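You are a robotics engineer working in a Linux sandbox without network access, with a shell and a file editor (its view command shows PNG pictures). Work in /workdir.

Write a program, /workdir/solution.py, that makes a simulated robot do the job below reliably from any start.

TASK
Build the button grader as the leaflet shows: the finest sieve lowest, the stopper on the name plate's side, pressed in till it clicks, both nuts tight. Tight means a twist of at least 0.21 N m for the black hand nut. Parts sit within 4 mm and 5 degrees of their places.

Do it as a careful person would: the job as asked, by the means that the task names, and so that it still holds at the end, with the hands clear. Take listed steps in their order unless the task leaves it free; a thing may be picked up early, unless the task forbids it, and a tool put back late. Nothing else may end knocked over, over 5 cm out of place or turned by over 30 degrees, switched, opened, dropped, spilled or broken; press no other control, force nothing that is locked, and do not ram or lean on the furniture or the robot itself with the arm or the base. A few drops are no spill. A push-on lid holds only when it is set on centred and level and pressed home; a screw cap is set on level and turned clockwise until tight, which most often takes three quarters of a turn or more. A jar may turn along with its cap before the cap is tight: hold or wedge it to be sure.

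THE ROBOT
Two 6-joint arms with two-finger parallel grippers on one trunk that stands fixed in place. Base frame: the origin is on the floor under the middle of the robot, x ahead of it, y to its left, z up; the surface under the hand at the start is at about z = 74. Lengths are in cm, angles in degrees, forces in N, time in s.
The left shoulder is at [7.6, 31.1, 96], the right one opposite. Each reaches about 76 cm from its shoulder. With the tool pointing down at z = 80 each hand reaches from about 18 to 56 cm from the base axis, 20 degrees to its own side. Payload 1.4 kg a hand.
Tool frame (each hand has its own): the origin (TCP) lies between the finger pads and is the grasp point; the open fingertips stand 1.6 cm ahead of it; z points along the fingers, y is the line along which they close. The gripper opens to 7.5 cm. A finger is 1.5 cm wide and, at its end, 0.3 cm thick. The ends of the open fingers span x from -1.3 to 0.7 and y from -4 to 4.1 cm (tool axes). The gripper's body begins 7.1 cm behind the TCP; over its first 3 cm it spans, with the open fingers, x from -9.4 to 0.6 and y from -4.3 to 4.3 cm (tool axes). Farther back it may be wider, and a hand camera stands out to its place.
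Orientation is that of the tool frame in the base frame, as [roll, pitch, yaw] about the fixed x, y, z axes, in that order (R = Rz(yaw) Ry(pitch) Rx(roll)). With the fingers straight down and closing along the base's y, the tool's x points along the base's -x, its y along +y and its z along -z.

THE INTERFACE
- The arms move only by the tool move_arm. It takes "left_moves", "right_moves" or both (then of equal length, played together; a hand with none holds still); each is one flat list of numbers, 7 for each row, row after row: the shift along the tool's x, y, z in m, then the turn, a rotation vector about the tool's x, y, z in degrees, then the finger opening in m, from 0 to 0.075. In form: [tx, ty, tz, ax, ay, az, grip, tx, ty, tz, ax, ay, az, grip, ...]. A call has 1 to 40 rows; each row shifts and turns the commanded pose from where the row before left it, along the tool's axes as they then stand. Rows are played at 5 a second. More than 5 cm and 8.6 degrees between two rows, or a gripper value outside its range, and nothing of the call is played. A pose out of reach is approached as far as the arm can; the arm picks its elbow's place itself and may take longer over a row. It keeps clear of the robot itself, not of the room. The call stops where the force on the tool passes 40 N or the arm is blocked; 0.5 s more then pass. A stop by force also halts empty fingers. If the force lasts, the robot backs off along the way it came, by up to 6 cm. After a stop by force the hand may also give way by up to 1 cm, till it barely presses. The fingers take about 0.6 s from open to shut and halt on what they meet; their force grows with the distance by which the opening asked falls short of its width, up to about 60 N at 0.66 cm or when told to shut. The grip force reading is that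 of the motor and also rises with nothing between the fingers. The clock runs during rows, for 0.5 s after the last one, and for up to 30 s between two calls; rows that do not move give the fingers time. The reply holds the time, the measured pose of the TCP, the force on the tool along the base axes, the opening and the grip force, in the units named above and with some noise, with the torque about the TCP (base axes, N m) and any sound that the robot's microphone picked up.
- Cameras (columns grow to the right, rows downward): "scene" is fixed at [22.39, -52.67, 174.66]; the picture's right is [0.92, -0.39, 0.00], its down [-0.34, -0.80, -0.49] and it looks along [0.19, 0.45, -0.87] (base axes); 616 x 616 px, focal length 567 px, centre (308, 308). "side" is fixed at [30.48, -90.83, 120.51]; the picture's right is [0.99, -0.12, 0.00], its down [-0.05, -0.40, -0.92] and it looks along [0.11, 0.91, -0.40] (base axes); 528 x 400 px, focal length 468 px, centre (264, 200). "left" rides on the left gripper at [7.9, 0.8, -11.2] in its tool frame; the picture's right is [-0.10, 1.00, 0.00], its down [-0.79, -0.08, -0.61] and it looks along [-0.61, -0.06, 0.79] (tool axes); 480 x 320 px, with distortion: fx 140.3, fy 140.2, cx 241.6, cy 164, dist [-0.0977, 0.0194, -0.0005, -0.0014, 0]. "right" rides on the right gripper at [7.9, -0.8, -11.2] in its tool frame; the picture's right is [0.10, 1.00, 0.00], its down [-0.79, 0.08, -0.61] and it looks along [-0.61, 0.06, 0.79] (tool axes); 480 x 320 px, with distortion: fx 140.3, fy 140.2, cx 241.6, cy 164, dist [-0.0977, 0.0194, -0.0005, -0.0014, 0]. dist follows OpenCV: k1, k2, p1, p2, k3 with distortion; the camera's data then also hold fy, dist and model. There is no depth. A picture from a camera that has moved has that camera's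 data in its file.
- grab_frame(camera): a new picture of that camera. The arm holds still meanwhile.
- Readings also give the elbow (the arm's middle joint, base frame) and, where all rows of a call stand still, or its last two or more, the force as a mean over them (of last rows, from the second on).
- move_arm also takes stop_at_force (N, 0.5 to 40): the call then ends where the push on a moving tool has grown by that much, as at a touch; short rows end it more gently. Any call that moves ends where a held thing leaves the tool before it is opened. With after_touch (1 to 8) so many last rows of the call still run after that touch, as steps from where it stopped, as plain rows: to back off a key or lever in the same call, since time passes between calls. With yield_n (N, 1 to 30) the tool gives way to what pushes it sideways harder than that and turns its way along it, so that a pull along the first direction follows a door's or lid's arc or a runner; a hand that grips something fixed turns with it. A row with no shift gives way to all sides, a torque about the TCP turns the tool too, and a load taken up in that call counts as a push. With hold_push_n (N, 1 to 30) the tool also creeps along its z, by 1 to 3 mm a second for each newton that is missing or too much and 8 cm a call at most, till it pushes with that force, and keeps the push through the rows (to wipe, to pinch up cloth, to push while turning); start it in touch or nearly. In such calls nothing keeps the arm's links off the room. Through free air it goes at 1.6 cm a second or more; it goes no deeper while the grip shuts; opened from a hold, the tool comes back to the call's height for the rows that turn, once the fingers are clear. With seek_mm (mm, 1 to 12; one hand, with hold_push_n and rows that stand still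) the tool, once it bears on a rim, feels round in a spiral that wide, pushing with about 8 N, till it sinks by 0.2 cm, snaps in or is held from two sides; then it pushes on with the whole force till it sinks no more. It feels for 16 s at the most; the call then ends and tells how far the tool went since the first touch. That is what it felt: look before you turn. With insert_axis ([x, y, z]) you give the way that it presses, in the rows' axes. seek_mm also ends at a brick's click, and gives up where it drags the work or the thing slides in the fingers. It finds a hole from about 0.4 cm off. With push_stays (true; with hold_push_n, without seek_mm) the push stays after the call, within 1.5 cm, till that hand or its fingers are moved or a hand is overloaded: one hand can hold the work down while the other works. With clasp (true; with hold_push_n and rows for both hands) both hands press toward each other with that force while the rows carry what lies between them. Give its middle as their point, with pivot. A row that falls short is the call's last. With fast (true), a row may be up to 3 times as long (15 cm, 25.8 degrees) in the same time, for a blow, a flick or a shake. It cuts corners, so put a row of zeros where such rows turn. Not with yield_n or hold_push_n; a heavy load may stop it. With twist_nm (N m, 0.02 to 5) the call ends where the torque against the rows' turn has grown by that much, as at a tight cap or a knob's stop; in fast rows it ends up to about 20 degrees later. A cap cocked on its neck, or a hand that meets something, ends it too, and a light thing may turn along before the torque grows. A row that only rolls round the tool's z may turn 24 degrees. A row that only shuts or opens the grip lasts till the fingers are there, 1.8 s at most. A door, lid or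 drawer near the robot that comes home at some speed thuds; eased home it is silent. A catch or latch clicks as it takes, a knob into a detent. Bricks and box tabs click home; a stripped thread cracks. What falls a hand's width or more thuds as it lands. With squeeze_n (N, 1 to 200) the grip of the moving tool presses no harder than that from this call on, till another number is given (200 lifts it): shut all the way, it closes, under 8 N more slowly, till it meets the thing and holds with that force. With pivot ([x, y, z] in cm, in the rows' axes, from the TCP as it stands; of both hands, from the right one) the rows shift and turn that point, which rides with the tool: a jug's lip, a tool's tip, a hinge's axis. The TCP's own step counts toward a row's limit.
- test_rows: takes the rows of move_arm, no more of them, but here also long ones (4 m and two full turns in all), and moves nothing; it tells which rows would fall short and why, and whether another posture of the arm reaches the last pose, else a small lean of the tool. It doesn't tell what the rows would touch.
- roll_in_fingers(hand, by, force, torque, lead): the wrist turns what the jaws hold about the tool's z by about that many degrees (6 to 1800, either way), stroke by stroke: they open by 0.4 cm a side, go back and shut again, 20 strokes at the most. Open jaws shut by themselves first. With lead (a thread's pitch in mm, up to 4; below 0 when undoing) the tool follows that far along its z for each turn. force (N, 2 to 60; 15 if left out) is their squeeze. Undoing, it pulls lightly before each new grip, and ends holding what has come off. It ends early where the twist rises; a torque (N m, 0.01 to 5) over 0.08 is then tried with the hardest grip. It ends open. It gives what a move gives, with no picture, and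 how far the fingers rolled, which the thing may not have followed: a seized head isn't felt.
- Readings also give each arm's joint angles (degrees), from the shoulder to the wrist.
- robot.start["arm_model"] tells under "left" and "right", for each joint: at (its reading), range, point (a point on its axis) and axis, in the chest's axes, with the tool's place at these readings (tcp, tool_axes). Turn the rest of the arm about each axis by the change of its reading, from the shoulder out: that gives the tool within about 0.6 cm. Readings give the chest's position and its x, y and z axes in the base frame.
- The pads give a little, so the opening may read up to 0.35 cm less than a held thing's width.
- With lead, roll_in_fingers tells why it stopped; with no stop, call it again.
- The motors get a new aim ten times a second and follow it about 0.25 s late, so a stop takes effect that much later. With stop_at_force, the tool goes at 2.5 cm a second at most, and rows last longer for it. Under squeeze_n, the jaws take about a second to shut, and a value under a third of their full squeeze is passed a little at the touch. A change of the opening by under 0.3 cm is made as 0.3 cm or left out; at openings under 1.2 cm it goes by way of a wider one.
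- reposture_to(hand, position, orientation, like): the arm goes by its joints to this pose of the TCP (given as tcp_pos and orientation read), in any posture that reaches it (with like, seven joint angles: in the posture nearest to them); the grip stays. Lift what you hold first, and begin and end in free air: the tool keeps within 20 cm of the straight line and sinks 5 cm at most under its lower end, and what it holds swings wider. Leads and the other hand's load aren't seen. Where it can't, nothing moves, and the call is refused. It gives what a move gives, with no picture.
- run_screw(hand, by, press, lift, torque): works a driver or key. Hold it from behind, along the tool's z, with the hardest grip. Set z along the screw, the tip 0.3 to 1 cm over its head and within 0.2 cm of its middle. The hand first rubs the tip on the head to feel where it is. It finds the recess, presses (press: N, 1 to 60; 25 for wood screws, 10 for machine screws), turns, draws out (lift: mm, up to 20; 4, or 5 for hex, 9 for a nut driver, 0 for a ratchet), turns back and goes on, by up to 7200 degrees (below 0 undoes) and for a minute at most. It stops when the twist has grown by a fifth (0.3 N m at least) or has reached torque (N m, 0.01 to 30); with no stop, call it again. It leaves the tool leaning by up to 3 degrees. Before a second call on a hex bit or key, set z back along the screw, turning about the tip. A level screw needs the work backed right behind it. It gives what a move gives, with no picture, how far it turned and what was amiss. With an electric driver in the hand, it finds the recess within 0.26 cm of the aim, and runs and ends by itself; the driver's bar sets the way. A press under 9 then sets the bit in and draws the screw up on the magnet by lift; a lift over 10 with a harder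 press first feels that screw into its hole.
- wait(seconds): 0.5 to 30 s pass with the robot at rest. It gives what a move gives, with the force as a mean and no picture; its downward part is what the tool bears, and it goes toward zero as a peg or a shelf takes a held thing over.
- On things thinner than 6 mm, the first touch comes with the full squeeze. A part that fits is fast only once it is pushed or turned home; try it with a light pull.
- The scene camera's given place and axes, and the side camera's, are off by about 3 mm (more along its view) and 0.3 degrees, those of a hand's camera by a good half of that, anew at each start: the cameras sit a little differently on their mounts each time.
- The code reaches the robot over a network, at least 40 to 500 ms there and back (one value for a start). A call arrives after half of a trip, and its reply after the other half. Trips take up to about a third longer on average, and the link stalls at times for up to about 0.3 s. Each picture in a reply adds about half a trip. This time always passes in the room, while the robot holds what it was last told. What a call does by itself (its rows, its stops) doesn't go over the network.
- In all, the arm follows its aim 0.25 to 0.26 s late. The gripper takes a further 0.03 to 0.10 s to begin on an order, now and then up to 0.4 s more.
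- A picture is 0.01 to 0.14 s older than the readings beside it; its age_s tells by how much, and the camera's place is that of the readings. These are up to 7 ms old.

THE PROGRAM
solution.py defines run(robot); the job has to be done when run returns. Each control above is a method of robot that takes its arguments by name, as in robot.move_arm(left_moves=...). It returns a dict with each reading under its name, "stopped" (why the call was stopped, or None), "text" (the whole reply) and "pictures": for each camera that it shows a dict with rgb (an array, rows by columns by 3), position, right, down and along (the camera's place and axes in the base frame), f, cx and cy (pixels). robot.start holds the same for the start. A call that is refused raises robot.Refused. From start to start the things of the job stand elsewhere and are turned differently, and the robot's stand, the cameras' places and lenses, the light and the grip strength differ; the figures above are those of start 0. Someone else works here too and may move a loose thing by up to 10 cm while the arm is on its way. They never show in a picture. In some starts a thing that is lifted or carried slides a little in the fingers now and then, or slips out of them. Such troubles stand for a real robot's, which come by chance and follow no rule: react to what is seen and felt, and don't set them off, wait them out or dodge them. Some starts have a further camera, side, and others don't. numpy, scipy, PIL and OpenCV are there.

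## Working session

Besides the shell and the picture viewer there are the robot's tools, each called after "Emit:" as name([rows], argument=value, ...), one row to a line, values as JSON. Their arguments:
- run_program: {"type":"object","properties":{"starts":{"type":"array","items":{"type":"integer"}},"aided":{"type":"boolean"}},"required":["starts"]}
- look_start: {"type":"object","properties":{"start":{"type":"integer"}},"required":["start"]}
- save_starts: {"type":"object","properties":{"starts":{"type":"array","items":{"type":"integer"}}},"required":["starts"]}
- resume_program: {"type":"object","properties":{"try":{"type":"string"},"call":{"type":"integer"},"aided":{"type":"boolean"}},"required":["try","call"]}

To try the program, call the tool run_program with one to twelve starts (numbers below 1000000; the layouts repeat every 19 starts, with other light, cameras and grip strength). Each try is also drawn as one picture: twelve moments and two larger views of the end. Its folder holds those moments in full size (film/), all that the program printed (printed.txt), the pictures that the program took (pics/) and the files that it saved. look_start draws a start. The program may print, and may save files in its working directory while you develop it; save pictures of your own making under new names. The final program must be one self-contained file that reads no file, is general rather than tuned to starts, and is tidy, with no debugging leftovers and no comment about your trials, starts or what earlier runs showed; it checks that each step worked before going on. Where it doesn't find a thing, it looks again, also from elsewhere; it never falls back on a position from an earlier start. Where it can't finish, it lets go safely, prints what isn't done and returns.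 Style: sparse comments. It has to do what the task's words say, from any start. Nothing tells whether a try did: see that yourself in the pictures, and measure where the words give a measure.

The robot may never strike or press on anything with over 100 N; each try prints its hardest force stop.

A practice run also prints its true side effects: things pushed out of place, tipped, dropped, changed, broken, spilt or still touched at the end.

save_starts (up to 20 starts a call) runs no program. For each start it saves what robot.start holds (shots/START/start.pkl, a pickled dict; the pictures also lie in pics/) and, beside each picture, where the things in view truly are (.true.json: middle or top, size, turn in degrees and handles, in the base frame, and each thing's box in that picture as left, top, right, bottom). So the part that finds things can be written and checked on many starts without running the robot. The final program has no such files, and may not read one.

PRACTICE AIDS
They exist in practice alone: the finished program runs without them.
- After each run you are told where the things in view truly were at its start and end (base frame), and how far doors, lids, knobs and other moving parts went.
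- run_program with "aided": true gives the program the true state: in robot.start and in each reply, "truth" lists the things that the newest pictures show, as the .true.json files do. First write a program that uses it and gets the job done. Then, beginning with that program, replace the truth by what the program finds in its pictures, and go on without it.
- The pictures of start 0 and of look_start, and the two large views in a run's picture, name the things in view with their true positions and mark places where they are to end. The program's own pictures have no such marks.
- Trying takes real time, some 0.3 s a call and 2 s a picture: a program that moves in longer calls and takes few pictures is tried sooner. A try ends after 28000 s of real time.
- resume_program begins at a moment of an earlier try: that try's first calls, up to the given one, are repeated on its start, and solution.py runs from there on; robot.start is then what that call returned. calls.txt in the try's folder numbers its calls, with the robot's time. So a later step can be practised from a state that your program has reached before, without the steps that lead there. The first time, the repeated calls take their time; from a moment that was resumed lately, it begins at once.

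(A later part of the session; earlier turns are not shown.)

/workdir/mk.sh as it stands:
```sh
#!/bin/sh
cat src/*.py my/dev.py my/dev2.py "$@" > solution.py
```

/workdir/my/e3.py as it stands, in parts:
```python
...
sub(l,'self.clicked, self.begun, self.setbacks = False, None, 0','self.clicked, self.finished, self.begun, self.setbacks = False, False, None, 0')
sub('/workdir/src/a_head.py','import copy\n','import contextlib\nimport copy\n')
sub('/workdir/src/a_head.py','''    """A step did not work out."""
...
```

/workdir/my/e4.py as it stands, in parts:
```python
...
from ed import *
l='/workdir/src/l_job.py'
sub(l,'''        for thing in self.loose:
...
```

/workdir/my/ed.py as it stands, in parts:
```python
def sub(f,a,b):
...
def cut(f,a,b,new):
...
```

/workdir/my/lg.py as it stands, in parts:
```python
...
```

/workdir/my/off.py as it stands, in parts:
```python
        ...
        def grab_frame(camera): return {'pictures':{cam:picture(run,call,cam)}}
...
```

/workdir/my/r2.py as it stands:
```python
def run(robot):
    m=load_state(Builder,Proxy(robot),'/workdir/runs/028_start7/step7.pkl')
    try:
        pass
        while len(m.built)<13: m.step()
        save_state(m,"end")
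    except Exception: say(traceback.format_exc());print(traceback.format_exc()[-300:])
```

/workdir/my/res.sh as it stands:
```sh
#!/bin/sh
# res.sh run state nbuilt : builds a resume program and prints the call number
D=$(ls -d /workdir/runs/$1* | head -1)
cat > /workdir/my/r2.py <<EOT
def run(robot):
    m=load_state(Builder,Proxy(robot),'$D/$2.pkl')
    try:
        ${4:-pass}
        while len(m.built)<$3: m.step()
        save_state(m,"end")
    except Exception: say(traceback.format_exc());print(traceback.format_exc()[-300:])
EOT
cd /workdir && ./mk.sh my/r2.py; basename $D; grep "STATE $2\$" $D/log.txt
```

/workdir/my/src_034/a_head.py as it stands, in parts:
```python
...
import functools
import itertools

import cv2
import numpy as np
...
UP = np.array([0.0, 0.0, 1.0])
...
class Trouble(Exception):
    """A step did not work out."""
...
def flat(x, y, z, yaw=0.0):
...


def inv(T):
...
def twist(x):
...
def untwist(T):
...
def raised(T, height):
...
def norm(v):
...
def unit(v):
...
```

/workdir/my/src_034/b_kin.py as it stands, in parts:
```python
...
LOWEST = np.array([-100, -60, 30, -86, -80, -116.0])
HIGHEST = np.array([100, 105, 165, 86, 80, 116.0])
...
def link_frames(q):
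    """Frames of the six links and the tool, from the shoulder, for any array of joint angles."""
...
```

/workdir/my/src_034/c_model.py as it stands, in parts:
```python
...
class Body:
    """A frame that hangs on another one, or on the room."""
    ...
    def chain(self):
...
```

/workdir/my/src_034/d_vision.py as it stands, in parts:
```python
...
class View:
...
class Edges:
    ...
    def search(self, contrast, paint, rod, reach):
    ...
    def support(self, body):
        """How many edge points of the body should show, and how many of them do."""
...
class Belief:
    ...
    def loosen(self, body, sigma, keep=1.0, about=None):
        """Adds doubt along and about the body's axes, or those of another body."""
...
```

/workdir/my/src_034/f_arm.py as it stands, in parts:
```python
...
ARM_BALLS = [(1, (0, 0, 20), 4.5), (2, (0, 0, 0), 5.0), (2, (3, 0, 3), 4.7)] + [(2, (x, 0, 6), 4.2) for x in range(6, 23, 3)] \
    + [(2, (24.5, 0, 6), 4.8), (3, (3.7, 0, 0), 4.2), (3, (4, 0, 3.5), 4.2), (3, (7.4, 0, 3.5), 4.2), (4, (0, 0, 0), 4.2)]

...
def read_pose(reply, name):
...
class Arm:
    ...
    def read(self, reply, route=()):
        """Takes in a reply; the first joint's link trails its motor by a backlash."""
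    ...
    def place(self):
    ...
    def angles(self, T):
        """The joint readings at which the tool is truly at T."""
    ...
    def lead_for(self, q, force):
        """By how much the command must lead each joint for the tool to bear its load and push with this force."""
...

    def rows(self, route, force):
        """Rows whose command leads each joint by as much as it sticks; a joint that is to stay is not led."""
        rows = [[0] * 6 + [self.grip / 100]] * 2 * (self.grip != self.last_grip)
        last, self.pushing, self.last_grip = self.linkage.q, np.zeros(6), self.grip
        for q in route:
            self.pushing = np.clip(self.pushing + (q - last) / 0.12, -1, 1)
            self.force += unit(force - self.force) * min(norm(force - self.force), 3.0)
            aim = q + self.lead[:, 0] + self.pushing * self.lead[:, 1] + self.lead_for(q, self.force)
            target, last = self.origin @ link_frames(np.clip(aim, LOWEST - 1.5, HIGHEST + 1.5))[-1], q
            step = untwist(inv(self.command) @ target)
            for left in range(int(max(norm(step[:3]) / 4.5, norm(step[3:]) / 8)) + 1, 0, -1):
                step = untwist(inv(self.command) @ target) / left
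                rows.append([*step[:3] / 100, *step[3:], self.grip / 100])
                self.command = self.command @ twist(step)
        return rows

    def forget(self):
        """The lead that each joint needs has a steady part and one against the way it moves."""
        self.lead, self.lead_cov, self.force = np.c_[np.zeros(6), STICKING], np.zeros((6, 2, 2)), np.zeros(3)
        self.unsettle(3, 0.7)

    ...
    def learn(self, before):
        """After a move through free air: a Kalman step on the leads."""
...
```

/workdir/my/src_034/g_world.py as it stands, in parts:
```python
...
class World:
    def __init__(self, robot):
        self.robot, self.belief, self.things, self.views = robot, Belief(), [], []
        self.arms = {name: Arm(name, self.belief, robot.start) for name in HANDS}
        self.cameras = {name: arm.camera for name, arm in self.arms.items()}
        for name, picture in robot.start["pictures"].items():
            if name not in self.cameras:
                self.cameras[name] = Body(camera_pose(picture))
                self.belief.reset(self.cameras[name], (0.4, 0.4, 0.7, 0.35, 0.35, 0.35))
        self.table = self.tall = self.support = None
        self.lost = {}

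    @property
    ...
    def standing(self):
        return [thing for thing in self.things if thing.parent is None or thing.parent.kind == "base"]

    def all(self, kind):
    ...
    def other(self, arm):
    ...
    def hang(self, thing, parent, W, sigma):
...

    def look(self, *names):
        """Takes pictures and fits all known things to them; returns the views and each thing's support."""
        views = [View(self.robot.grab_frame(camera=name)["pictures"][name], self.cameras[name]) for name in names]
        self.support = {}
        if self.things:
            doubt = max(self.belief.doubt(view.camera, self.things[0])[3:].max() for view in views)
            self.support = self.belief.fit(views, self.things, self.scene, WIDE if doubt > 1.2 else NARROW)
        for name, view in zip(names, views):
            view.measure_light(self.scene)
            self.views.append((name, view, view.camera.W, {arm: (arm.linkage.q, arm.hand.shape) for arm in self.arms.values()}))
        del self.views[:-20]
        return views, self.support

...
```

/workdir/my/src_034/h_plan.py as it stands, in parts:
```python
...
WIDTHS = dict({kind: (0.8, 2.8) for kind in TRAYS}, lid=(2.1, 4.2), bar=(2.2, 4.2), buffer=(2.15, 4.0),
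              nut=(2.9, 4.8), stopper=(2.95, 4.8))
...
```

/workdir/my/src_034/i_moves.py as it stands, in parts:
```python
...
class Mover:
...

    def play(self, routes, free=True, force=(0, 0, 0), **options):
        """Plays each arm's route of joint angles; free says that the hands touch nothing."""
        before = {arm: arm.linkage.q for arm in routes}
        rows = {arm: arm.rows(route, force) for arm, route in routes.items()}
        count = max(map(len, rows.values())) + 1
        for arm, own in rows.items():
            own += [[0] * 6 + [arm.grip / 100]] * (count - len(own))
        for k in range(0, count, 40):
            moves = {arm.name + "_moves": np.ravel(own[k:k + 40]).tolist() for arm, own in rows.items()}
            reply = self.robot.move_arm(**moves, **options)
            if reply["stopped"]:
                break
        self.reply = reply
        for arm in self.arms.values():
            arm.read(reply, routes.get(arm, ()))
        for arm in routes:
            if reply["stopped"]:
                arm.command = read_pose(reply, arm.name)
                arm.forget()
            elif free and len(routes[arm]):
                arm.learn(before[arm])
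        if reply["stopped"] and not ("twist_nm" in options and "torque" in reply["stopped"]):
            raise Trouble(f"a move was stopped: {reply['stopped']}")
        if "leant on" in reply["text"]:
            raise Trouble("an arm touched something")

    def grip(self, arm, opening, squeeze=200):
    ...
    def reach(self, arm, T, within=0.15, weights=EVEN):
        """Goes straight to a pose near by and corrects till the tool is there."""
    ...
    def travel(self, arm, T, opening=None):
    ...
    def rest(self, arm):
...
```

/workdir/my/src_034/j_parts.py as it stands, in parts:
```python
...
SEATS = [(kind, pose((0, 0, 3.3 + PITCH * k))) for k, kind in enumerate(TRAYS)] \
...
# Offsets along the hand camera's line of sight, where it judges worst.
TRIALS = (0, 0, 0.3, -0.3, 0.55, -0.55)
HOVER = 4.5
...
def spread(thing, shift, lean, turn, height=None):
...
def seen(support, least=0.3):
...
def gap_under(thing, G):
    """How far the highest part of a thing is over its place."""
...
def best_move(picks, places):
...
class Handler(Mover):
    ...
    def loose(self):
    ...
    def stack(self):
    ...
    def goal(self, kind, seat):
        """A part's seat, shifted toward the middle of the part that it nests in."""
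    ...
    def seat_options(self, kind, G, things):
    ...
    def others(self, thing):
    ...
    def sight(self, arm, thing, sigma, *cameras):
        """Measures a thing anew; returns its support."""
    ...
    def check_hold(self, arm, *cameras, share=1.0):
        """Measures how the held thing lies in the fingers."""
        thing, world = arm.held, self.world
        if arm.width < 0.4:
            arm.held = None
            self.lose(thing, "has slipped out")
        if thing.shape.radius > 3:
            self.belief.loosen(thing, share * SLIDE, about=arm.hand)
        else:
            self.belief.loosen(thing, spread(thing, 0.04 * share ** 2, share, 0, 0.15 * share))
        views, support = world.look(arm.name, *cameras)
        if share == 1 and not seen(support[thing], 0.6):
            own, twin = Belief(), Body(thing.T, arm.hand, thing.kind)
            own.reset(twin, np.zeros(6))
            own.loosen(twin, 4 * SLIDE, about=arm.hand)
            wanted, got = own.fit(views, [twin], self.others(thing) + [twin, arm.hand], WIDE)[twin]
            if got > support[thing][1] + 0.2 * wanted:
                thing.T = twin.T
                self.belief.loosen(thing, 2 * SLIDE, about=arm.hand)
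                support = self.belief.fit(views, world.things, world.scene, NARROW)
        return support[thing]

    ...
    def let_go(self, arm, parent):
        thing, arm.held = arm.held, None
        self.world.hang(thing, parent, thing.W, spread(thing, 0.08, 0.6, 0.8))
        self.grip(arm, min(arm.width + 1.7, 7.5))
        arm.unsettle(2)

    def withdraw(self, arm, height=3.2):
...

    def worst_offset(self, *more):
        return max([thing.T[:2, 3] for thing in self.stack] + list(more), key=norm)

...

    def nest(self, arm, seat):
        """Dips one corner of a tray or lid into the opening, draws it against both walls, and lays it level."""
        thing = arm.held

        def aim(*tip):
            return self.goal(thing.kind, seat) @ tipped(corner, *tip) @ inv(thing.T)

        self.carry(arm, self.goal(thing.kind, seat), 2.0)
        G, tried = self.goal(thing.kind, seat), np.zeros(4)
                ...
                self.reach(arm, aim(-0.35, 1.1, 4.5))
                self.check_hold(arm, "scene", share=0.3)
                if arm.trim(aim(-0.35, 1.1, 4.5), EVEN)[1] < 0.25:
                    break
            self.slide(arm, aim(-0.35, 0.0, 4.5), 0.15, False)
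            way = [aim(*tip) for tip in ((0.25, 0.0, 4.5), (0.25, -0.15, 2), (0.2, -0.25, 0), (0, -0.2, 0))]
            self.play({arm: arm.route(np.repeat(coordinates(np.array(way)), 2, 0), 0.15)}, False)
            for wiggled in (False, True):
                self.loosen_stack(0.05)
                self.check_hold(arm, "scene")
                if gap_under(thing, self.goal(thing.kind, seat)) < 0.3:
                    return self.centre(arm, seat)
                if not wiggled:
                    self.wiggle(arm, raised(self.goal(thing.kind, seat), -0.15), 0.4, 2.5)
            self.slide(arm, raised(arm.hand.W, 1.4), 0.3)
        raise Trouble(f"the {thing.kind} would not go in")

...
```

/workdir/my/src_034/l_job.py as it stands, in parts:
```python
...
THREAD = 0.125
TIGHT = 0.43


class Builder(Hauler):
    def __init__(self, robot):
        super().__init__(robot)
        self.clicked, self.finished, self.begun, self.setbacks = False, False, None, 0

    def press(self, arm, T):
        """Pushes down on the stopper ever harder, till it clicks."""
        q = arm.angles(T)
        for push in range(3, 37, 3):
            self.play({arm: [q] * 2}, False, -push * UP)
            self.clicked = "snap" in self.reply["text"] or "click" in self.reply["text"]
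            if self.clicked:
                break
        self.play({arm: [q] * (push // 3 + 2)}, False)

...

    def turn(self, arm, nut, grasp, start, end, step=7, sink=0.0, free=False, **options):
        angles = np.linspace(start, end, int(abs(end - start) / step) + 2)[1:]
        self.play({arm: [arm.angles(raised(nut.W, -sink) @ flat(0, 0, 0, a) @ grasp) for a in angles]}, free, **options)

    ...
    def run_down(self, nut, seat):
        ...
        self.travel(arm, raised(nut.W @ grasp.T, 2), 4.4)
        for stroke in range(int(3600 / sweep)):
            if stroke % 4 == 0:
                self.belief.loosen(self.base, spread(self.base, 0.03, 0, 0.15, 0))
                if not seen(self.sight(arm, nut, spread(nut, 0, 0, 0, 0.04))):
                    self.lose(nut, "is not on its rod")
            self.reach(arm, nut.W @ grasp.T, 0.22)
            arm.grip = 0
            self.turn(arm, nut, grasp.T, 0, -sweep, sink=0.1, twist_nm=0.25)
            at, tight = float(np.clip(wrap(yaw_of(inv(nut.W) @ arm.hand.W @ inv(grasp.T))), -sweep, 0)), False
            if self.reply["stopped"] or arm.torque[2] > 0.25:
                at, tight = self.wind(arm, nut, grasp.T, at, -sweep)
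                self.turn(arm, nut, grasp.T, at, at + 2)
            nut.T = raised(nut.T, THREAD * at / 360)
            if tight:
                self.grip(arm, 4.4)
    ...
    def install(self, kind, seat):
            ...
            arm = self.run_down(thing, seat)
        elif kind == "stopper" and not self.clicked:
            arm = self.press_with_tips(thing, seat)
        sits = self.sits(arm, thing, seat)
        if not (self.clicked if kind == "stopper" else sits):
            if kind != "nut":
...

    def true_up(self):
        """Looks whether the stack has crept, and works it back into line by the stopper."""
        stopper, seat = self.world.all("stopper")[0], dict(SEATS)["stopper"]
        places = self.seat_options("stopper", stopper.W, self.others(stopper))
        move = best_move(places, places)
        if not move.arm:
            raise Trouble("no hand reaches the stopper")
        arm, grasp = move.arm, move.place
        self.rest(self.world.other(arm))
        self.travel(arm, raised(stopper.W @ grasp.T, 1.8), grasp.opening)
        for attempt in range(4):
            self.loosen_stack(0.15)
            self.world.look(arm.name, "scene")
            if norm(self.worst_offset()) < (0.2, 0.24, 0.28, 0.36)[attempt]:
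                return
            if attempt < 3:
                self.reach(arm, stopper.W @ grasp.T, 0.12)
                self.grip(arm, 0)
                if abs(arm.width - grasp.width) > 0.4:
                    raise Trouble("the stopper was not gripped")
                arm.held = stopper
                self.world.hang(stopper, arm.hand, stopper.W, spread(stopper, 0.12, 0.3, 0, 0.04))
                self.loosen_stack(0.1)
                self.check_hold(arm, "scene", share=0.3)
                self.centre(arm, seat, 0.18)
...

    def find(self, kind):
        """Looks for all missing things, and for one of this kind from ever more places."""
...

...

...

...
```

```bash
cd /workdir; python3 my/lg.py 034_start0 'STATE|pull|reach|stack' 360 389 | cut -c1-170; ls runs/034_start0 | grep -E "^o03[678]"
```

```text
#363 sight stopper [34 24] rel [-.12 -2.79 20.16 .53 .09 -3.11] TRUE [-.2 -2 19.89] -90.0 7 hand [.1 -.71 .62 -6.66 -.81 -.16]
#370 sight stopper [34 24] rel [-.09 -2.77 20.14 .73 .14 -3.65] TRUE [-.1 -2 19.89] -90.0 7 hand [.1 -.72 .62 -6.72 -.77 -.16]
#372 sight stopper [34 24] rel [-.01 -2.68 19.79 1.21 -.8 -3.02] TRUE [-.1 -1.9 19.59] -89.0 7 hand [.1 -.72 .64 -6.6 -.78 -.16]
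#372 wiggle
#374 sight stopper [34 25] rel [.09 -2.74 19.84 .44 -.33 .3] TRUE [-.1 -1.9 19.69] -86.0 6 hand [.11 -.73 .64 -6.56 -.78 -.15]
#382 sight stopper [34 24] rel [-.06 -2.88 20.2 -1.37 -.74 -.96] TRUE [-.1 -2.1 19.89] -87.0 5 hand [.11 -.73 .63 -6.63 -.8 -.15]
#389 sight stopper [34 26] rel [-.17 -2.91 20.23 -1.68 .09 -2.35] TRUE [-.2 -2.1 19.89] -89.0 5 hand [.11 -.73 .64 -6.66 -.73 -.15]
o0363_right.jpg
o0363_scene.jpg
o0370_right.jpg
o0370_scene.jpg
o0372_right.jpg
o0374_right.jpg
o0382_right.jpg
o0382_scene.jpg
o0389_right.jpg
o0389_scene.jpg
```

```bash
cd /workdir; python3 my/lg.py 034_start0 'STATE|pull|reach|stack' 335 363 | cut -c1-170; ls runs/034_start0 | grep -E "^o03[345]"; cat my/show.py
```

```text
#337 sight stopper [34 27] rel [.01 -2.87 20.01 -.47 -.55 -1.73] TRUE [0 -2.2 19.69] -88.0 6 hand [.08 -.67 .58 -6.28 -.85 -.17]
#339 sight stopper [34 26] rel [-.02 -2.86 19.88 -.52 -.48 -2.62] TRUE [-.1 -2.2 19.59] -89.0 6 hand [.09 -.68 .59 -6.29 -.94 -.16]
#339 wiggle
#341 sight stopper [34 25] rel [0 -2.88 19.91 .46 .46 -.12] TRUE [-.1 -2.2 19.59] -87.0 7 hand [.09 -.69 .61 -6.31 -.94 -.16]
#349 sight stopper [34 27] rel [-.12 -2.84 20.13 -.21 .56 -2.83] TRUE [-.2 -2.1 19.89] -89.0 6 hand [.09 -.7 .62 -6.43 -.82 -.16]
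#356 sight stopper [34 27] rel [-.05 -2.81 20.14 0 -.62 -1.02] TRUE [-.1 -2.1 19.89] -87.0 6 hand [.09 -.7 .62 -6.56 -.86 -.16]
#363 sight stopper [34 24] rel [-.12 -2.79 20.16 .53 .09 -3.11] TRUE [-.2 -2 19.89] -90.0 7 hand [.1 -.71 .62 -6.66 -.81 -.16]
o0337_right.jpg
o0337_scene.jpg
o0339_right.jpg
o0341_right.jpg
o0349_right.jpg
o0349_scene.jpg
o0356_right.jpg
o0356_scene.jpg
import sys,cv2,numpy as np
# usage: show.py out scale cols files...
out,k,cols=sys.argv[1],float(sys.argv[2]),int(sys.argv[3])
ims=[]
for f in sys.argv[4:]:
    box=None
    if ':' in f: f,b=f.split(':');box=list(map(int,b.split(',')))
    im=cv2.imread(f)
    if box: im=im[box[1]:box[3],box[0]:box[2]]
    im=cv2.resize(im,None,fx=k,fy=k,interpolation=cv2.INTER_CUBIC if k>=1 else cv2.INTER_AREA)
    cv2.putText(im,f.split('/')[-1][:-4],(4,16),0,.55,(0,255,255),1);ims.append(im)
H=max(i.shape[0] for i in ims);W=max(i.shape[1] for i in ims)
rows=(len(ims)+cols-1)//cols
c=np.zeros((H*rows,W*cols,3),np.uint8)
for n,i in enumerate(ims): c[n//cols*H:n//cols*H+i.shape[0],n%cols*W:n%cols*W+i.shape[1]]=i
cv2.imwrite(out,c)
```

```bash
cd /workdir; python3 my/lg.py 034_start0 'STATE|pull|reach|stack' 305 336 | cut -c1-170; ls runs/034_start0 | grep -E "^o03[12]"; R=runs/034_start0; python3 my/show.py my/x.png 1.5 2 $(ls $R/o032[0-9]_right.jpg | tail -3 | sed 's/$/:280,200,680,520/') $R/o0337_right.jpg:280,200,680,520
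```

```text
#306 sight stopper [49 40] rel [24.12 -10.34 -.02 -.1 .08 19.95] TRUE [24.1 -10.4 .09] -67.0 0
#309 width 2.7
#310 sight stopper [33 23] rel [24.1 -10.29 -.01 -.1 .08 19.96] TRUE [24.1 -10.4 .09] -67.0 0
#312 sight stopper [32 23] rel [24.1 -10.25 4.29 .54 .06 19.95] TRUE [24.1 -10.4 4.39] -67.0 0 hand [.03 .08 .11 .15 -.1 -.21]
#312 enter
#315 sight stopper [34 28] rel [-.04 -3.51 21.3 -6.03 -.04 -.15] TRUE [-.1 -3 20.89] -87.0 0 hand [.07 -.56 .52 -5.94 -.12 -.22]
#322 sight stopper [34 26] rel [-.07 -3 20.03 -.58 -.64 1.02] TRUE [-.1 -2.5 19.69] -86.0 6 hand [.07 -.6 .54 -6.21 -.27 -.21]
#325 sight stopper [34 26] rel [-.05 -2.98 20.04 -.42 -.63 .23] TRUE [-.1 -2.4 19.69] -86.0 6 hand [.08 -.62 .55 -6.32 -.36 -.21]
#327 sight stopper [34 27] rel [-.04 -2.95 19.9 -.38 -.82 -.9] TRUE [-.1 -2.4 19.59] -87.0 6 hand [.08 -.64 .57 -6.32 -.59 -.19]
#327 wiggle
#329 sight stopper [34 26] rel [.03 -2.82 19.86 1.08 .17 -.21] TRUE [-.1 -2.2 19.59] -87.0 7 hand [.08 -.66 .58 -6.28 -.71 -.18]
o0310_right.jpg
o0312_right.jpg
o0315_right.jpg
o0315_scene.jpg
o0322_right.jpg
o0325_right.jpg
o0327_right.jpg
o0329_right.jpg
```

View /workdir/my/x.png

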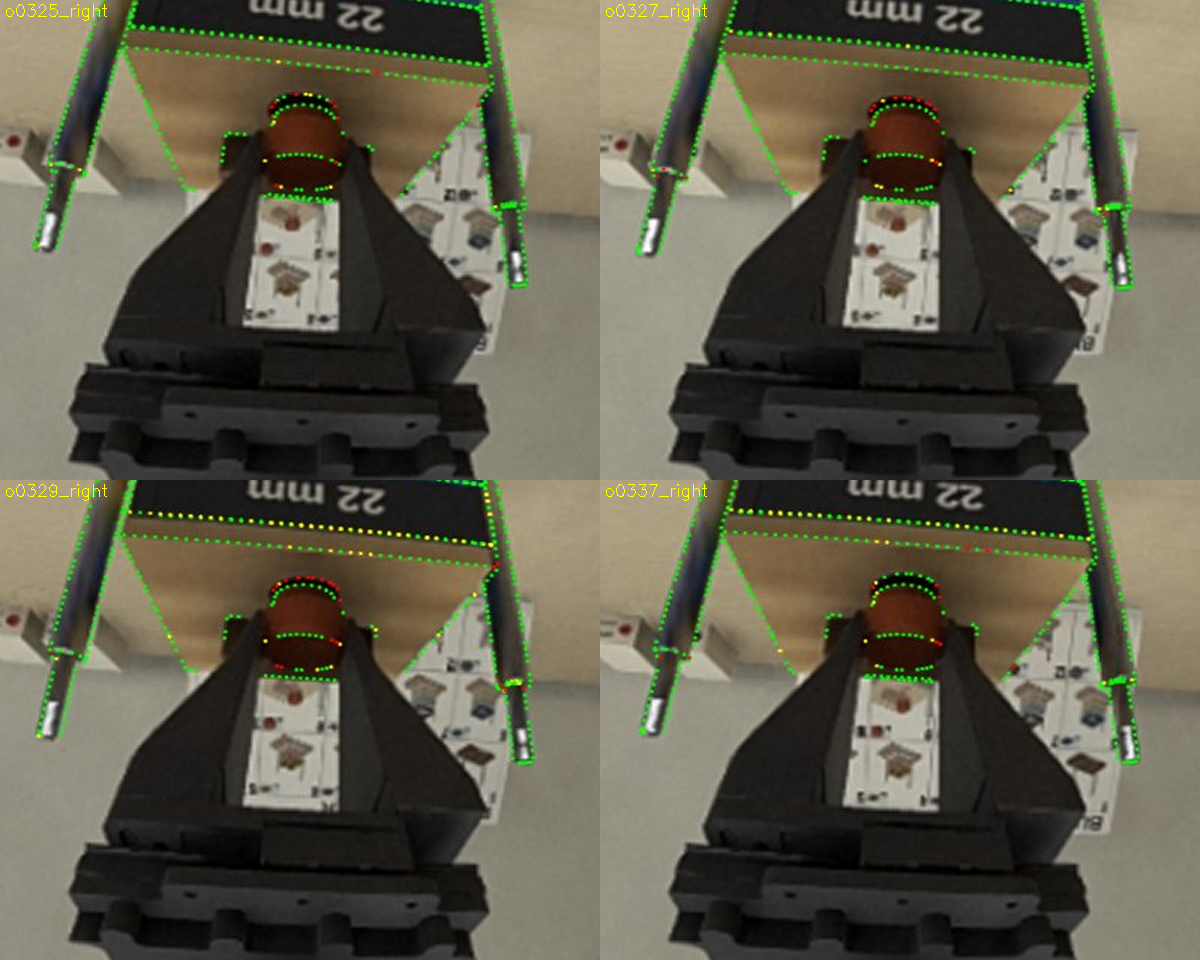

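```bash
cd /workdir; cat > my/t3.py <<'E'
import re,glob,numpy as np
np.set_printoptions(precision=2,suppress=True,linewidth=200)
num=lambda s:np.array([float(x) for x in s.split()])
cnt={}
for f in sorted(glob.glob('runs/03[0-9]_*/log.txt')+glob.glob('runs/02[6-9]_*/log.txt')):
    last=None
    for l in open(f):
        if ' pick ' in l: last=None
        m=re.search(r'#(\d+) +sight (\w+) \[(.*?)\] rel \[(.*?)\] TRUE \[(.*?)\] (\S+) (\S+) hand \[(.*?)\]',l)
        if not m: continue
        h=num(m[8]);k=m[2]
        if last is None: cnt[k]=cnt.get(k,0)+1
        if last is not None and last[0]==k and (np.abs(h-last[1])[:3].max()>.25 or np.abs(h-last[1])[3:5].max()>3):
            print(f[5:-8],m[1],k,num(m[3]),'dh',h-last[1],'err',num(m[4])[:3]-num(m[5]),'tilt est %.0f'%np.hypot(*num(m[4])[3:5]),'true',m[7])
        last=(k,h)
print(cnt)
E
python3 my/t3.py | grep -E "stopper|nut|buffer|bar|\{" | cut -c1-190 | tail -40
```

```text
028_start7 392 stopper [32. 15.] dh [-0.01  0.17 -0.07  5.62 -0.4   0.1 ] err [-0.12  0.    0.02] tilt est 6 true 7
029_start7 383 stopper [40. 30.] dh [-0.04 -0.53  0.33 -8.1   0.14  0.04] err [-0.07 -0.61  0.36] tilt est 9 true 1
030_start11 462 bar [228. 190.] dh [ 0.05  0.   -0.33 -0.11 -2.42  0.02] err [-0.02  0.04  0.14] tilt est 2 true 2
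034_start0 315 stopper [34. 28.] dh [ 0.04 -0.64  0.41 -6.09 -0.02 -0.01] err [ 0.06 -0.51  0.41] tilt est 6 true 0
034_start0 853 stopper [36. 27.] dh [ 0.    0.03 -0.32 -2.24 -0.64 -0.01] err [ 0.03 -0.11  0.09] tilt est 2 true 0
034_start0 881 stopper [33. 29.] dh [-0.03  0.    0.1  -3.8  -1.63 -0.05] err [ 0.01 -0.14  0.12] tilt est 2 true 0
034_start0 919 stopper [32. 23.] dh [-0.06  0.02  0.   -3.15 -1.4  -0.01] err [ 0.02 -0.31  0.17] tilt est 2 true 0
034_start0 1320 stopper [29. 20.] dh [ 0.02  0.13 -0.32 -1.52 -0.44 -0.24] err [ 0.   -0.27  0.22] tilt est 1 true 0
034_start0 1348 stopper [29. 20.] dh [ 0.09 -0.22  0.1  -3.48 -0.41 -0.34] err [ 0.   -0.19  0.21] tilt est 1 true 0
034_start10 946 stopper [40. 29.] dh [-0.05  0.   -0.28  2.8   2.53  0.4 ] err [ 0.04 -0.17  0.06] tilt est 2 true 0
{'stopper': 47, 'lid': 40, 'bar': 69, 'buffer': 61, 'nut': 60, 'white': 44, 'red': 42, 'yellow': 40, 'green': 39, 'blue': 31, 'black': 34}
```

```bash
cd /workdir; cat > my/t4.py <<'E'
import re,glob,numpy as np,collections
np.set_printoptions(precision=2,suppress=True,linewidth=200)
num=lambda s:np.array([float(x) for x in s.split()])
import sys
res=collections.defaultdict(list);err=collections.defaultdict(list)
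for f in sorted(sum([glob.glob('runs/%s_*/log.txt'%r) for r in sys.argv[1:]],[])):
    on=False
    for l in open(f):
        if re.search(r'\d enter$',l): on=True;w=0;n=0
        m=re.search(r'#(\d+) +sight (\w+) \[(.*?)\] rel \[(.*?)\] TRUE \[(.*?)\] (\S+) (\S+) hand \[(.*?)\]',l)
        if on and m:
            k=m[2];n+=1
            if n==2: err[k].append(np.hypot(*(num(m[4])[:2]-num(m[5])[:2])))
        if on and 'wiggle' in l: w+=1
        if on and ('entered' in l or 'TROUBLE' in l): on=False;res[k].append(w if 'entered' in l else 9)
for k in res: print(k,np.bincount(res[k]),'err pct 50/80/95/max',np.percentile(err[k],[50,80,95,100]))
E
python3 my/t4.py 030 032 034
```

```text
stopper [14 12  1  0  0  1  0  0  0  1] err pct 50/80/95/max [0.07 0.1  0.17 0.5 ]
bar [ 7 16  6  1  0  0  0  0  0 11] err pct 50/80/95/max [0.1  1.88 4.39 5.5 ]
buffer [16 31  2  0  0  0  0  0  0  2] err pct 50/80/95/max [0.16 0.23 0.29 0.39]
nut [29 12  0  1  0  1  0  0  0  2] err pct 50/80/95/max [0.11 0.18 0.26 0.29]
```

```bash
cd /workdir; python3 my/t4.py 032 034; grep -c "would not go in" runs/03[24]_*/log.txt | grep -v ":0"
```

```text
stopper [12  8  0  0  0  0  0  0  0  1] err pct 50/80/95/max [0.07 0.11 0.17 0.5 ]
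bar [ 5 10  4  0  0  0  0  0  0  6] err pct 50/80/95/max [0.07 1.86 1.93 1.97]
buffer [13 22  2  0  0  0  0  0  0  2] err pct 50/80/95/max [0.16 0.23 0.3  0.39]
nut [22 10  0  1  0  1  0  0  0  1] err pct 50/80/95/max [0.13 0.19 0.27 0.29]
runs/032_start14/log.txt:8
runs/032_start3/log.txt:1
runs/032_start9/log.txt:1
runs/034_start0/log.txt:1
runs/034_start7/log.txt:1
```

```bash
cd /workdir; cat > my/e1.py <<'E'
exec(open('my/ed.py').read())
sub('src/f_arm.py',"""    + [(2, (24.5, 0, 6), 4.8), (3, (3.7, 0, 0), 4.2), (3, (4, 0, 3.5), 4.2), (3, (7.4, 0, 3.5), 4.2), (4, (0, 0, 0), 4.2)]""",
"""    + [(2, (24.5, 0, 6), 4.8), (3, (3.7, 0, 0), 4.2), (3, (4, 0, 3.5), 4.2), (3, (7.4, 0, 3.5), 4.2), (3, (7.2, 0, 7.3), 3.6),
       (4, (0, 0, 0), 4.2)]""")
g='src/g_world.py'
sub(g,"        self.lost = {}\n","        self.lost, self.latched = {}, False\n")
sub(g,"if thing.parent is None or thing.parent.kind == \"base\"]","if thing.chain()[-1].kind]")
sub(g,'''    def look(self, *names):
        """Takes pictures and fits all known things to them; returns the views and each thing's support."""
        views = [View(self.robot.grab_frame(camera=name)["pictures"][name], self.cameras[name]) for name in names]
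''','''    def listen(self, reply):
        """Notes the sounds of the stopper going in and coming loose."""
        for sound in re.findall(r"\\b(snap|click|pop)", reply["text"].partition("heard")[2]):
            self.latched = sound != "pop"
        return reply

    def look(self, *names):
        """Takes pictures and fits all known things to them; returns the views and each thing's support."""
        views = [View(self.listen(self.robot.grab_frame(camera=name))["pictures"][name], self.cameras[name]) for name in names]
''')
sub('src/a_head.py',"import itertools\n","import itertools\nimport re\n")
i='src/i_moves.py'
sub(i,'''            reply = self.robot.move_arm(**moves, **options)
            if reply["stopped"]:
                break
        self.reply = reply
''','''            reply = self.world.listen(self.robot.move_arm(**moves, **options))
            touched = "leant on" in reply["text"]
            if reply["stopped"] or touched:
                break
''')
sub(i,'''            if reply["stopped"]:
                arm.command''','''            if reply["stopped"] or touched:
                arm.command''')
sub(i,'''        if "leant on" in reply["text"]:
            raise Trouble("an arm touched something")
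''','''        if touched:
            raise Trouble("an arm touched something")
        return reply["stopped"]
''')
j='src/j_parts.py'
sub(j,"TRIALS = (0, 0, 0.3, -0.3, 0.55, -0.55)","TRIALS = (0, 0, 0.2, -0.2, 0.4, -0.4)")
sub(j,"if share == 1 and not seen(support[thing], 0.6):","if share == 1 and thing.shape.radius > 3 and not seen(support[thing], 0.6):")
sub(j,'''        thing, arm.held = arm.held, None
        self.world.hang(thing, parent, thing.W, spread(thing, 0.08, 0.6, 0.8))
''','''        thing, arm.held = arm.held, None
        if thing:
            self.world.hang(thing, parent, thing.W, spread(thing, 0.08, 0.6, 0.8))
''')
cut(j,"    def worst_offset(","    def nest(",'''    def worst_offset(self, top, seat):
        return max([thing.T[:2, 3] for thing in self.stack] + [(inv(self.base.W @ seat) @ top.W)[:2, 3]], key=norm)

    def centre(self, arm, thing, seat, within=0.26):
        """Works the stack into line by its top part, which the hand grips."""
        for _ in range(3):
            worst = self.worst_offset(thing, seat)
            if norm(worst) < within:
                break
            top = Body(inv(arm.hand.W) @ thing.W, arm.hand, thing.kind)
            for share in (-0.06 * len(self.stack), 0.05):
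                G = self.base.W @ flat(*share * np.clip(worst / 0.25, -1, 1), 0) @ seat
                way = unit((G - top.W)[:3, 3] * (1, 1, 0))
                for push in (0.5, 1.5, 3, 4.5, 6):
                    down = 0.7 + 8 * np.clip(gap_under(top, G) - 0.1, 0, 0.3)
                    self.play({arm: [arm.angles(G @ inv(top.T))] * 2}, False, push * way - down * UP)
                    if (G - top.W)[:3, 3] @ way < 0.08:
                        break
            self.play({arm: [arm.linkage.q] * 2}, False)
            self.measure_stack(arm, 0.15)

    def loosen_stack(self, shift):
        for thing in self.stack:
            self.belief.loosen(thing, spread(thing, shift, 0, 4 * shift, 0))

    def measure_stack(self, arm, shift):
        self.loosen_stack(shift)
        if arm.held:
            self.check_hold(arm, "scene")
        else:
            self.world.look(arm.name, "scene")

''')
sub(j,'''                self.loosen_stack(0.05)
                self.check_hold(arm, "scene")
                if gap_under(thing, self.goal(thing.kind, seat)) < 0.3:
                    return self.centre(arm, seat)''','''                self.measure_stack(arm, 0.05)
                if gap_under(thing, self.goal(thing.kind, seat)) < 0.3:
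                    return self.centre(arm, thing, seat)''')
l='src/l_job.py'
sub(l,"TIGHT = 0.43\n","TIGHT = 0.43\nIN_LID = inv(dict(SEATS)[\"lid\"]) @ dict(SEATS)[\"stopper\"]\n")
sub(l,"self.clicked, self.finished, self.begun, self.setbacks = False, False, None, 0","self.finished, self.begun, self.setbacks = False, None, 0")
cut(l,"    def press(","    def turn(",'''    def press(self, arm, stopper, T):
        """Pushes down on the stopper ever harder; once it clicks, it goes with the lid."""
        q = arm.angles(T)
        for push in range(3, 37, 3):
            self.play({arm: [q] * 2}, False, -push * UP)
            if self.world.latched:
                arm.held, lid = None, self.stack[-1]
                self.world.hang(stopper, lid, lid.W @ IN_LID, spread(stopper, 0.03, 0, 0))
                break
        self.play({arm: [q] * (push // 3 + 2)}, False)

    def press_held(self, arm, seat):
        stopper = arm.held
        self.play({arm: [arm.angles(self.goal("stopper", seat) @ inv(stopper.T))] * 3}, False, -3 * UP)
        self.check_hold(arm, share=0.3)
        self.press(arm, stopper, self.goal("stopper", seat) @ inv(stopper.T))
        self.measure_stack(arm, 0.1)
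        if self.world.latched:
            self.centre(arm, stopper, seat)

    def go_to_stopper(self, stopper, G, height, opening):
        places = self.seat_options("stopper", G, self.others(stopper))
        move = best_move(places, places)
        if not move.arm:
            raise Trouble("no hand reaches the stopper")
        self.rest(self.world.other(move.arm))
        self.travel(move.arm, raised(G @ move.place.T, height), opening)
        return move.arm, move.place.T

    def press_with_tips(self, stopper, seat):
        arm, grasp = self.go_to_stopper(stopper, self.goal("stopper", seat), 3.5, 0.8)
        self.sight(arm, stopper, spread(stopper, 0.05, 0.5, 0))
        T = self.goal("stopper", seat) @ grasp
        self.reach(arm, raised(T, 1.8))
        self.press(arm, stopper, raised(T, 1.15))
        self.withdraw(arm)
        return arm

''')
sub(l,"        self.play({arm: [arm.angles(raised(nut.W, -sink)","        return self.play({arm: [arm.angles(raised(nut.W, -sink)")
sub(l,"            self.turn(arm, nut, grasp.T, 0, -sweep, sink=0.1, twist_nm=0.25)","            stopped = self.turn(arm, nut, grasp.T, 0, -sweep, sink=0.1, twist_nm=0.25)")
sub(l,'if self.reply["stopped"] or arm.torque[2] > 0.25:','if stopped or arm.torque[2] > 0.25:')
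sub(l,'elif kind == "stopper" and not self.clicked:','elif kind == "stopper" and not self.world.latched:')
sub(l,'if not (self.clicked if kind == "stopper" else sits):','if not (self.world.latched if kind == "stopper" else sits):')
cut(l,"    def true_up(","    def find(",'''    def true_up(self):
        """Looks whether the stack has crept, and works it back into line by the stopper."""
        stopper, seat = self.world.all("stopper")[0], dict(SEATS)["stopper"]
        width, opening = WIDTHS["stopper"]
        if not self.world.latched:
            self.press_with_tips(stopper, seat)
        arm, grasp = self.go_to_stopper(stopper, stopper.W, 1.8, opening)
        for allowed in (0.26, 0.29, 0.32, 0.37):
            self.measure_stack(arm, 0.15)
            if not self.world.latched:
                raise Trouble("the stopper has come loose")
            if norm(self.worst_offset(stopper, seat)) < allowed:
                return
            self.reach(arm, stopper.W @ grasp, 0.12)
            self.grip(arm, 0, 15)
            if abs(arm.width - width) > 0.4:
                raise Trouble("the stopper was not gripped")
            self.measure_stack(arm, 0.1)
            self.centre(arm, stopper, seat, 0.2)
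            self.let_go(arm, None)
            self.withdraw(arm, 1.8)
        raise Trouble("the stack stands out of line")

''')
E
python3 my/e1.py; grep -n "self.reply\|clicked" src/*.py my/dev*.py; grep -n "squeeze" src/*.py
sed -i 's/lambda s,\*a:save_state(s,.cen%d.%len(s.built))/lambda s,*a:save_state(s,"cen%d"%CALLS[0])/' my/dev2.py; grep -n cen my/dev2.py | cut -c1-120; cp -r runs/034_start0/step13.pkl my/s0_13.pkl
```

```text
src/i_moves.py:49:    def grip(self, arm, opening, squeeze=200):
src/i_moves.py:52:        self.play({arm: []}, squeeze_n=squeeze)
38:    b=t['grader'];W=flat(*b['centre'][:2],TABLE,b['yaw']);n=[{'lid':'wooden'}.get(x.kind,x.kind) for x in s.built if 
39:    say('  stack true',xy(W),*[apply(inv(W),t[k]['centre'])[:2].round(1) for k in n if k in t],'est',*[x.T[:2,3].roun
41:wrapm(Handler,'centre',lambda s,*a:show_stack(s),lambda s,*a:show_stack(s))
42:wrapm(Handler,'centre',lambda s,*a:save_state(s,"cen%d"%CALLS[0]))
44:    s.robot.grab_frame(camera='scene')
45:    say('  truth',*['%s %s %s/%s;'%(t['name'].split()[-1] if 'sieve' not in t['name'] else t['name'].split()[0],np.ro
```

```bash
cd /workdir; cat > my/e2.py <<'E'
exec(open('my/ed.py').read())
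f='src/f_arm.py'
cut(f,"    def rows(","    def forget(",'''    def rows(self, route, force):
        """Rows (in cm) whose command leads each joint by as much as it sticks; a joint that is to stay is not led."""
        rows = [[0] * 6 + [self.grip]] * 2 * (self.grip != self.last_grip)
        last, command, self.pushing, self.last_grip = self.linkage.q, self.command, np.zeros(6), self.grip
        for q in route:
            self.pushing = np.clip(self.pushing + (q - last) / 0.12, -1, 1)
            self.force += unit(force - self.force) * min(norm(force - self.force), 3.0)
            aim = q + self.lead[:, 0] + self.pushing * self.lead[:, 1] + self.lead_for(q, self.force)
            target, last = self.origin @ link_frames(np.clip(aim, LOWEST - 1.5, HIGHEST + 1.5))[-1], q
            step = untwist(inv(command) @ target)
            for left in range(int(max(norm(step[:3]) / 4.5, norm(step[3:]) / 8)) + 1, 0, -1):
                step = untwist(inv(command) @ target) / left
                rows.append([*step, self.grip])
                command = command @ twist(step)
        return rows + [[0] * 6 + [self.grip]]

''')
i='src/i_moves.py'
cut(i,"    def play(","    def grip(",'''    def play(self, arm, route, free=True, force=(0, 0, 0), **options):
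        """Plays a route of joint angles; free says that the hand touches nothing. Returns why it stopped, if it did."""
        before, rows = arm.linkage.q, np.array(arm.rows(route, force), float)
        for some in np.split(rows, range(40, len(rows), 40)):
            moves = {arm.name + "_moves": (some / (100, 100, 100, 1, 1, 1, 100)).ravel().tolist()}
            reply = self.world.listen(self.robot.move_arm(**moves, **options))
            for row in some:
                arm.command = arm.command @ twist(row[:6])
            stopped, touched = reply["stopped"], "leant on" in reply["text"]
            if stopped or touched:
                break
        arm.read(reply, route)
        self.world.other(arm).read(reply)
        if stopped:
            arm.command = read_pose(reply, arm.name)
        if stopped or touched:
            arm.forget()
        elif free and len(route):
            arm.learn(before)
        if touched:
            raise Trouble("an arm touched something")
        if stopped and not ("twist_nm" in options and "torque" in stopped):
            raise Trouble(f"a move was stopped: {stopped}")
        return stopped

''')
import re,glob
for f in glob.glob('src/*.py'):
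    s=open(f).read();o='';k=0
    while True:
        a=s.find('self.play({',k)
        if a<0: break
        b=a+len('self.play({');d=1;e=b
        while d: d+={'{':1,'}':-1}.get(s[e],0);e+=1
        body=s[b:e-1];arm,route=body.split(': ',1)
        o+=s[k:a]+'self.play('+arm+', '+route;k=e
    open(f,'w').write(o+s[k:])
E
python3 my/e2.py; grep -n "self.play(" src/*.py | cut -c1-190
```

```text
src/i_moves.py:50:        self.play(arm, [], squeeze_n=squeeze)
src/i_moves.py:56:            self.play(arm, [])
src/i_moves.py:68:            self.play(arm, [q])
src/i_moves.py:75:        self.play(arm, arm.route(places, 1.0 if load is None else 0.7))
src/i_moves.py:78:        self.play(arm, arm.route([coordinates(T)], pace), free)
src/i_moves.py:91:            self.play(arm, arm.route([clear, mirrored(arm, SURVEY[0])]))
src/i_moves.py:94:                self.play(arm, arm.route([mirrored(arm, place)]))
src/i_moves.py:98:            self.play(arm, arm.route([mirrored(arm, REST)]))
src/j_parts.py:242:        self.play(arm, [arm.angles(G @ flat(*way) @ inv(arm.held.T)) for way in ways], False)
src/j_parts.py:259:                    self.play(arm, [arm.angles(G @ inv(top.T))] * 2, False, push * way - down * UP)
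src/j_parts.py:262:            self.play(arm, [arm.linkage.q] * 2, False)
src/j_parts.py:298:            self.play(arm, arm.route(np.repeat(coordinates(np.array(way)), 2, 0), 0.15), False)
src/j_parts.py:326:            self.play(arm, np.linspace(arm.linkage.q, q, 5)[1:], False)
src/k_base.py:130:            self.play(arm, arm.route([coordinates(flats(B) @ grasp)], 0.25), force=DRAG * unit(np.r_[pull[1:], 0]))
src/k_base.py:138:        self.play(arm, [arm.linkage.q] * 3, False)
src/l_job.py:19:            self.play(arm, [q] * 2, False, -push * UP)
src/l_job.py:24:        self.play(arm, [q] * (push // 3 + 2), False)
src/l_job.py:28:        self.play(arm, [arm.angles(self.goal("stopper", seat) @ inv(stopper.T))] * 3, False, -3 * UP)
src/l_job.py:55:        return self.play(arm, [arm.angles(raised(nut.W, -sink) @ flat(0, 0, 0, a) @ grasp) for a in angles], free, **options)
src/l_job.py:123:            self.play(arm, arm.route([coordinates(raised(self.goal(kind, seat), -0.1) @ inv(thing.T))], 0.3), False, -2 * UP)
src/l_job.py:124:            self.play(arm, [arm.linkage.q], False)
```

```bash
cd /workdir; my/res.sh 034_start0 step13_5 13 "m.world.latched=True;st=m.world.all('stopper')[0];m.world.hang(st,m.stack[-1],m.stack[-1].W@IN_LID,np.zeros(6));m.step()"; grep "STATE step13" runs/034_start10/log.txt; python3 -c "import ast;ast.parse(open('solution.py').read())"
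```

```text
034_start0
2763 #1285 STATE step13_5
2114 #836 STATE step13
2304 #937 STATE step13_1
```

Emit:
resume_program(try="034_start0", call=1285, aided=true)

```text
start 0: the program ran to its end; ended at 2636 s after 27 calls; force stops 0; side effects: none; picture: runs/035_start0/film.png
truly, at the start (base frame, cm): grader base middle [49.3, 14.6, 86.4], turned -84.0 degrees; white catch pan middle [64.0, 55.2, 75.5], turned 103.0 degrees; red sieve middle [60.8, -7.1, 75.5], turned 95.0 degrees; yellow sieve middle [45.7, 37.6, 75.5], turned -83.0 degrees; green sieve middle [72.7, -22.5, 75.5], turned 113.0 degrees; blue sieve middle [47.2, 53.6, 75.5], turned -122.0 degrees; black sieve middle [44.1, -6.2, 75.5], turned -91.0 degrees; wooden lid middle [60.6, 34.4, 75.5], turned -94.0 degrees; cross bar middle [29.7, 25.6, 74.6], turned 91.0 degrees; rubber buffer middle [38.4, -40.3, 74.5], turned -65.0 degrees; rubber buffer middle [30.8, -2.6, 74.5], turned 49.0 degrees; orange stopper middle [33.0, -22.9, 75.1], turned -157.0 degrees; black hand nut middle [33.2, -12.1, 74.8], turned -123.0 degrees; black hand nut middle [48.9, -21.3, 74.8], turned -140.0 degrees
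truly, at the end (base frame, cm): grader base middle [43.5, 1.2, 86.4], turned -90.0 degrees; white catch pan middle [43.5, 1.3, 78.8], turned 0.0 degrees; red sieve middle [43.6, 1.4, 81.3], turned 180.0 degrees; yellow sieve middle [43.6, 1.4, 83.8], turned 180.0 degrees; green sieve middle [43.6, 1.4, 86.3], turned -180.0 degrees; blue sieve middle [43.5, 1.3, 88.8], turned 90.0 degrees; black sieve middle [43.4, 1.3, 91.3], turned -90.0 degrees; wooden lid middle [43.4, 1.2, 93.8], turned -90.0 degrees; cross bar middle [43.5, 1.2, 96.1], turned 90.0 degrees; rubber buffer middle [43.5, -8.0, 97.2], turned 37.0 degrees; rubber buffer middle [43.6, 10.4, 97.2], turned 37.0 degrees; orange stopper middle [40.4, 1.2, 93.9], turned -108.0 degrees; black hand nut middle [43.5, 10.4, 98.5], turned -151.0 degrees; black hand nut middle [43.4, -8.0, 98.5], turned -98.0 degrees; leaflet middle [79.8, 10.7, 87.3], turned -90.0 degrees
```

```bash
cd /workdir; python3 my/lg.py 035_start0 'reach' | cut -c1-200; my/res.sh 034_start10 step13_1 13 "m.world.latched=False;m.step()"
```

```text
#1285 STATE step13_5
#1285 == end
#1291 width 2.88
#1293 STATE cen1293
#1293 stack true [43.5 1.2 -90] [-.1 0] [-.2 .1] [-.2 .2] [-.2 .3] [-.1 .3] [9.2 -.1] [-.1 .4] est [-.2 -.1] [-.1 .2] [-.2 .2] [-.2 .3] [-.1 .4] [-.1 .4] [-.1 .5]
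#1308 stack true [43.5 1.2 -90] [-.1 0] [-.2 .1] [-.2 .1] [-.2 .1] [-.1 0] [9.2 -.1] [0 -.1] est [-.2 -.1] [-.1 .2] [-.2 .2] [-.2 .1] [-.1 0] [-.1 0] [0 -.1]
#1308 let_go
#1312 stack true [43.5 1.2 -90] [-.1 0] [-.2 .1] [-.2 .1] [-.2 .1] [-.1 0] [9.2 -.1] [0 -.1] est [-.2 -.1] [-.1 .2] [-.1 .2] [-.2 .1] [-.1 0] [-.1 0] [0 -.1]
#1312 STATE end
034_start10
2304 #937 STATE step13_1
```

Emit:
resume_program(try="034_start10", call=937, aided=true)

```text
start 10: the program ran to its end; ended at 2429 s after 12 calls; force stops 0; side effects: gr stopper is still touched; picture: runs/036_start10/film.png
truly, at the start (base frame, cm): grader base middle [59.9, 7.9, 86.4], turned -95.0 degrees; white catch pan middle [66.6, 46.5, 75.5], turned 137.0 degrees; red sieve middle [58.9, -13.9, 75.5], turned 165.0 degrees; yellow sieve middle [38.6, 31.5, 75.5], turned 84.0 degrees; green sieve middle [57.5, -31.5, 75.5], turned -78.0 degrees; blue sieve middle [43.7, 47.8, 75.5], turned -77.0 degrees; black sieve middle [36.6, -15.0, 75.5], turned -114.0 degrees; wooden lid middle [60.4, 28.9, 75.5], turned 12.0 degrees; cross bar middle [34.0, 10.7, 74.6], turned -118.0 degrees; rubber buffer middle [41.6, -46.7, 74.5], turned 77.0 degrees; rubber buffer middle [30.9, -39.7, 74.5], turned -143.0 degrees; orange stopper middle [46.7, 9.5, 75.1], turned -133.0 degrees; black hand nut middle [46.4, -42.4, 74.8], turned -90.0 degrees; black hand nut middle [36.5, -27.0, 74.8], turned -95.0 degrees
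truly, at the end (base frame, cm): grader base middle [41.3, -5.8, 86.4], turned -58.0 degrees; white catch pan middle [41.4, -5.7, 78.8], turned 32.0 degrees; red sieve middle [41.4, -5.7, 81.3], turned -148.0 degrees; yellow sieve middle [41.4, -5.6, 83.8], turned 122.0 degrees; green sieve middle [41.4, -5.6, 86.3], turned -58.0 degrees; blue sieve middle [41.4, -5.6, 88.8], turned -58.0 degrees; black sieve middle [41.5, -5.6, 91.3], turned 32.0 degrees; wooden lid middle [41.6, -5.6, 93.8], turned -58.0 degrees; cross bar middle [41.3, -5.8, 96.1], turned 122.0 degrees; rubber buffer middle [46.1, -13.6, 97.2], turned 70.0 degrees; rubber buffer middle [36.5, 2.0, 97.2], turned 8.0 degrees; orange stopper middle [39.1, -7.2, 94.0], turned -173.0 degrees; black hand nut middle [36.4, 2.1, 98.5], turned -18.0 degrees; black hand nut middle [46.1, -13.6, 98.5], turned -60.0 degrees
 ~~~~~~~~~^^^^^^^^^^^^^^^^^^^^^^^^^^^^^^^^^
  File "solution.py", line 1268, in play
    raise Trouble(f"a move was stopped: {stopped}")
<run_path>.Trouble: a move was stopped: stopped in row 3 (right hand): the arm was blocked (hand on something outside); the commanded pose is now the measured one
```

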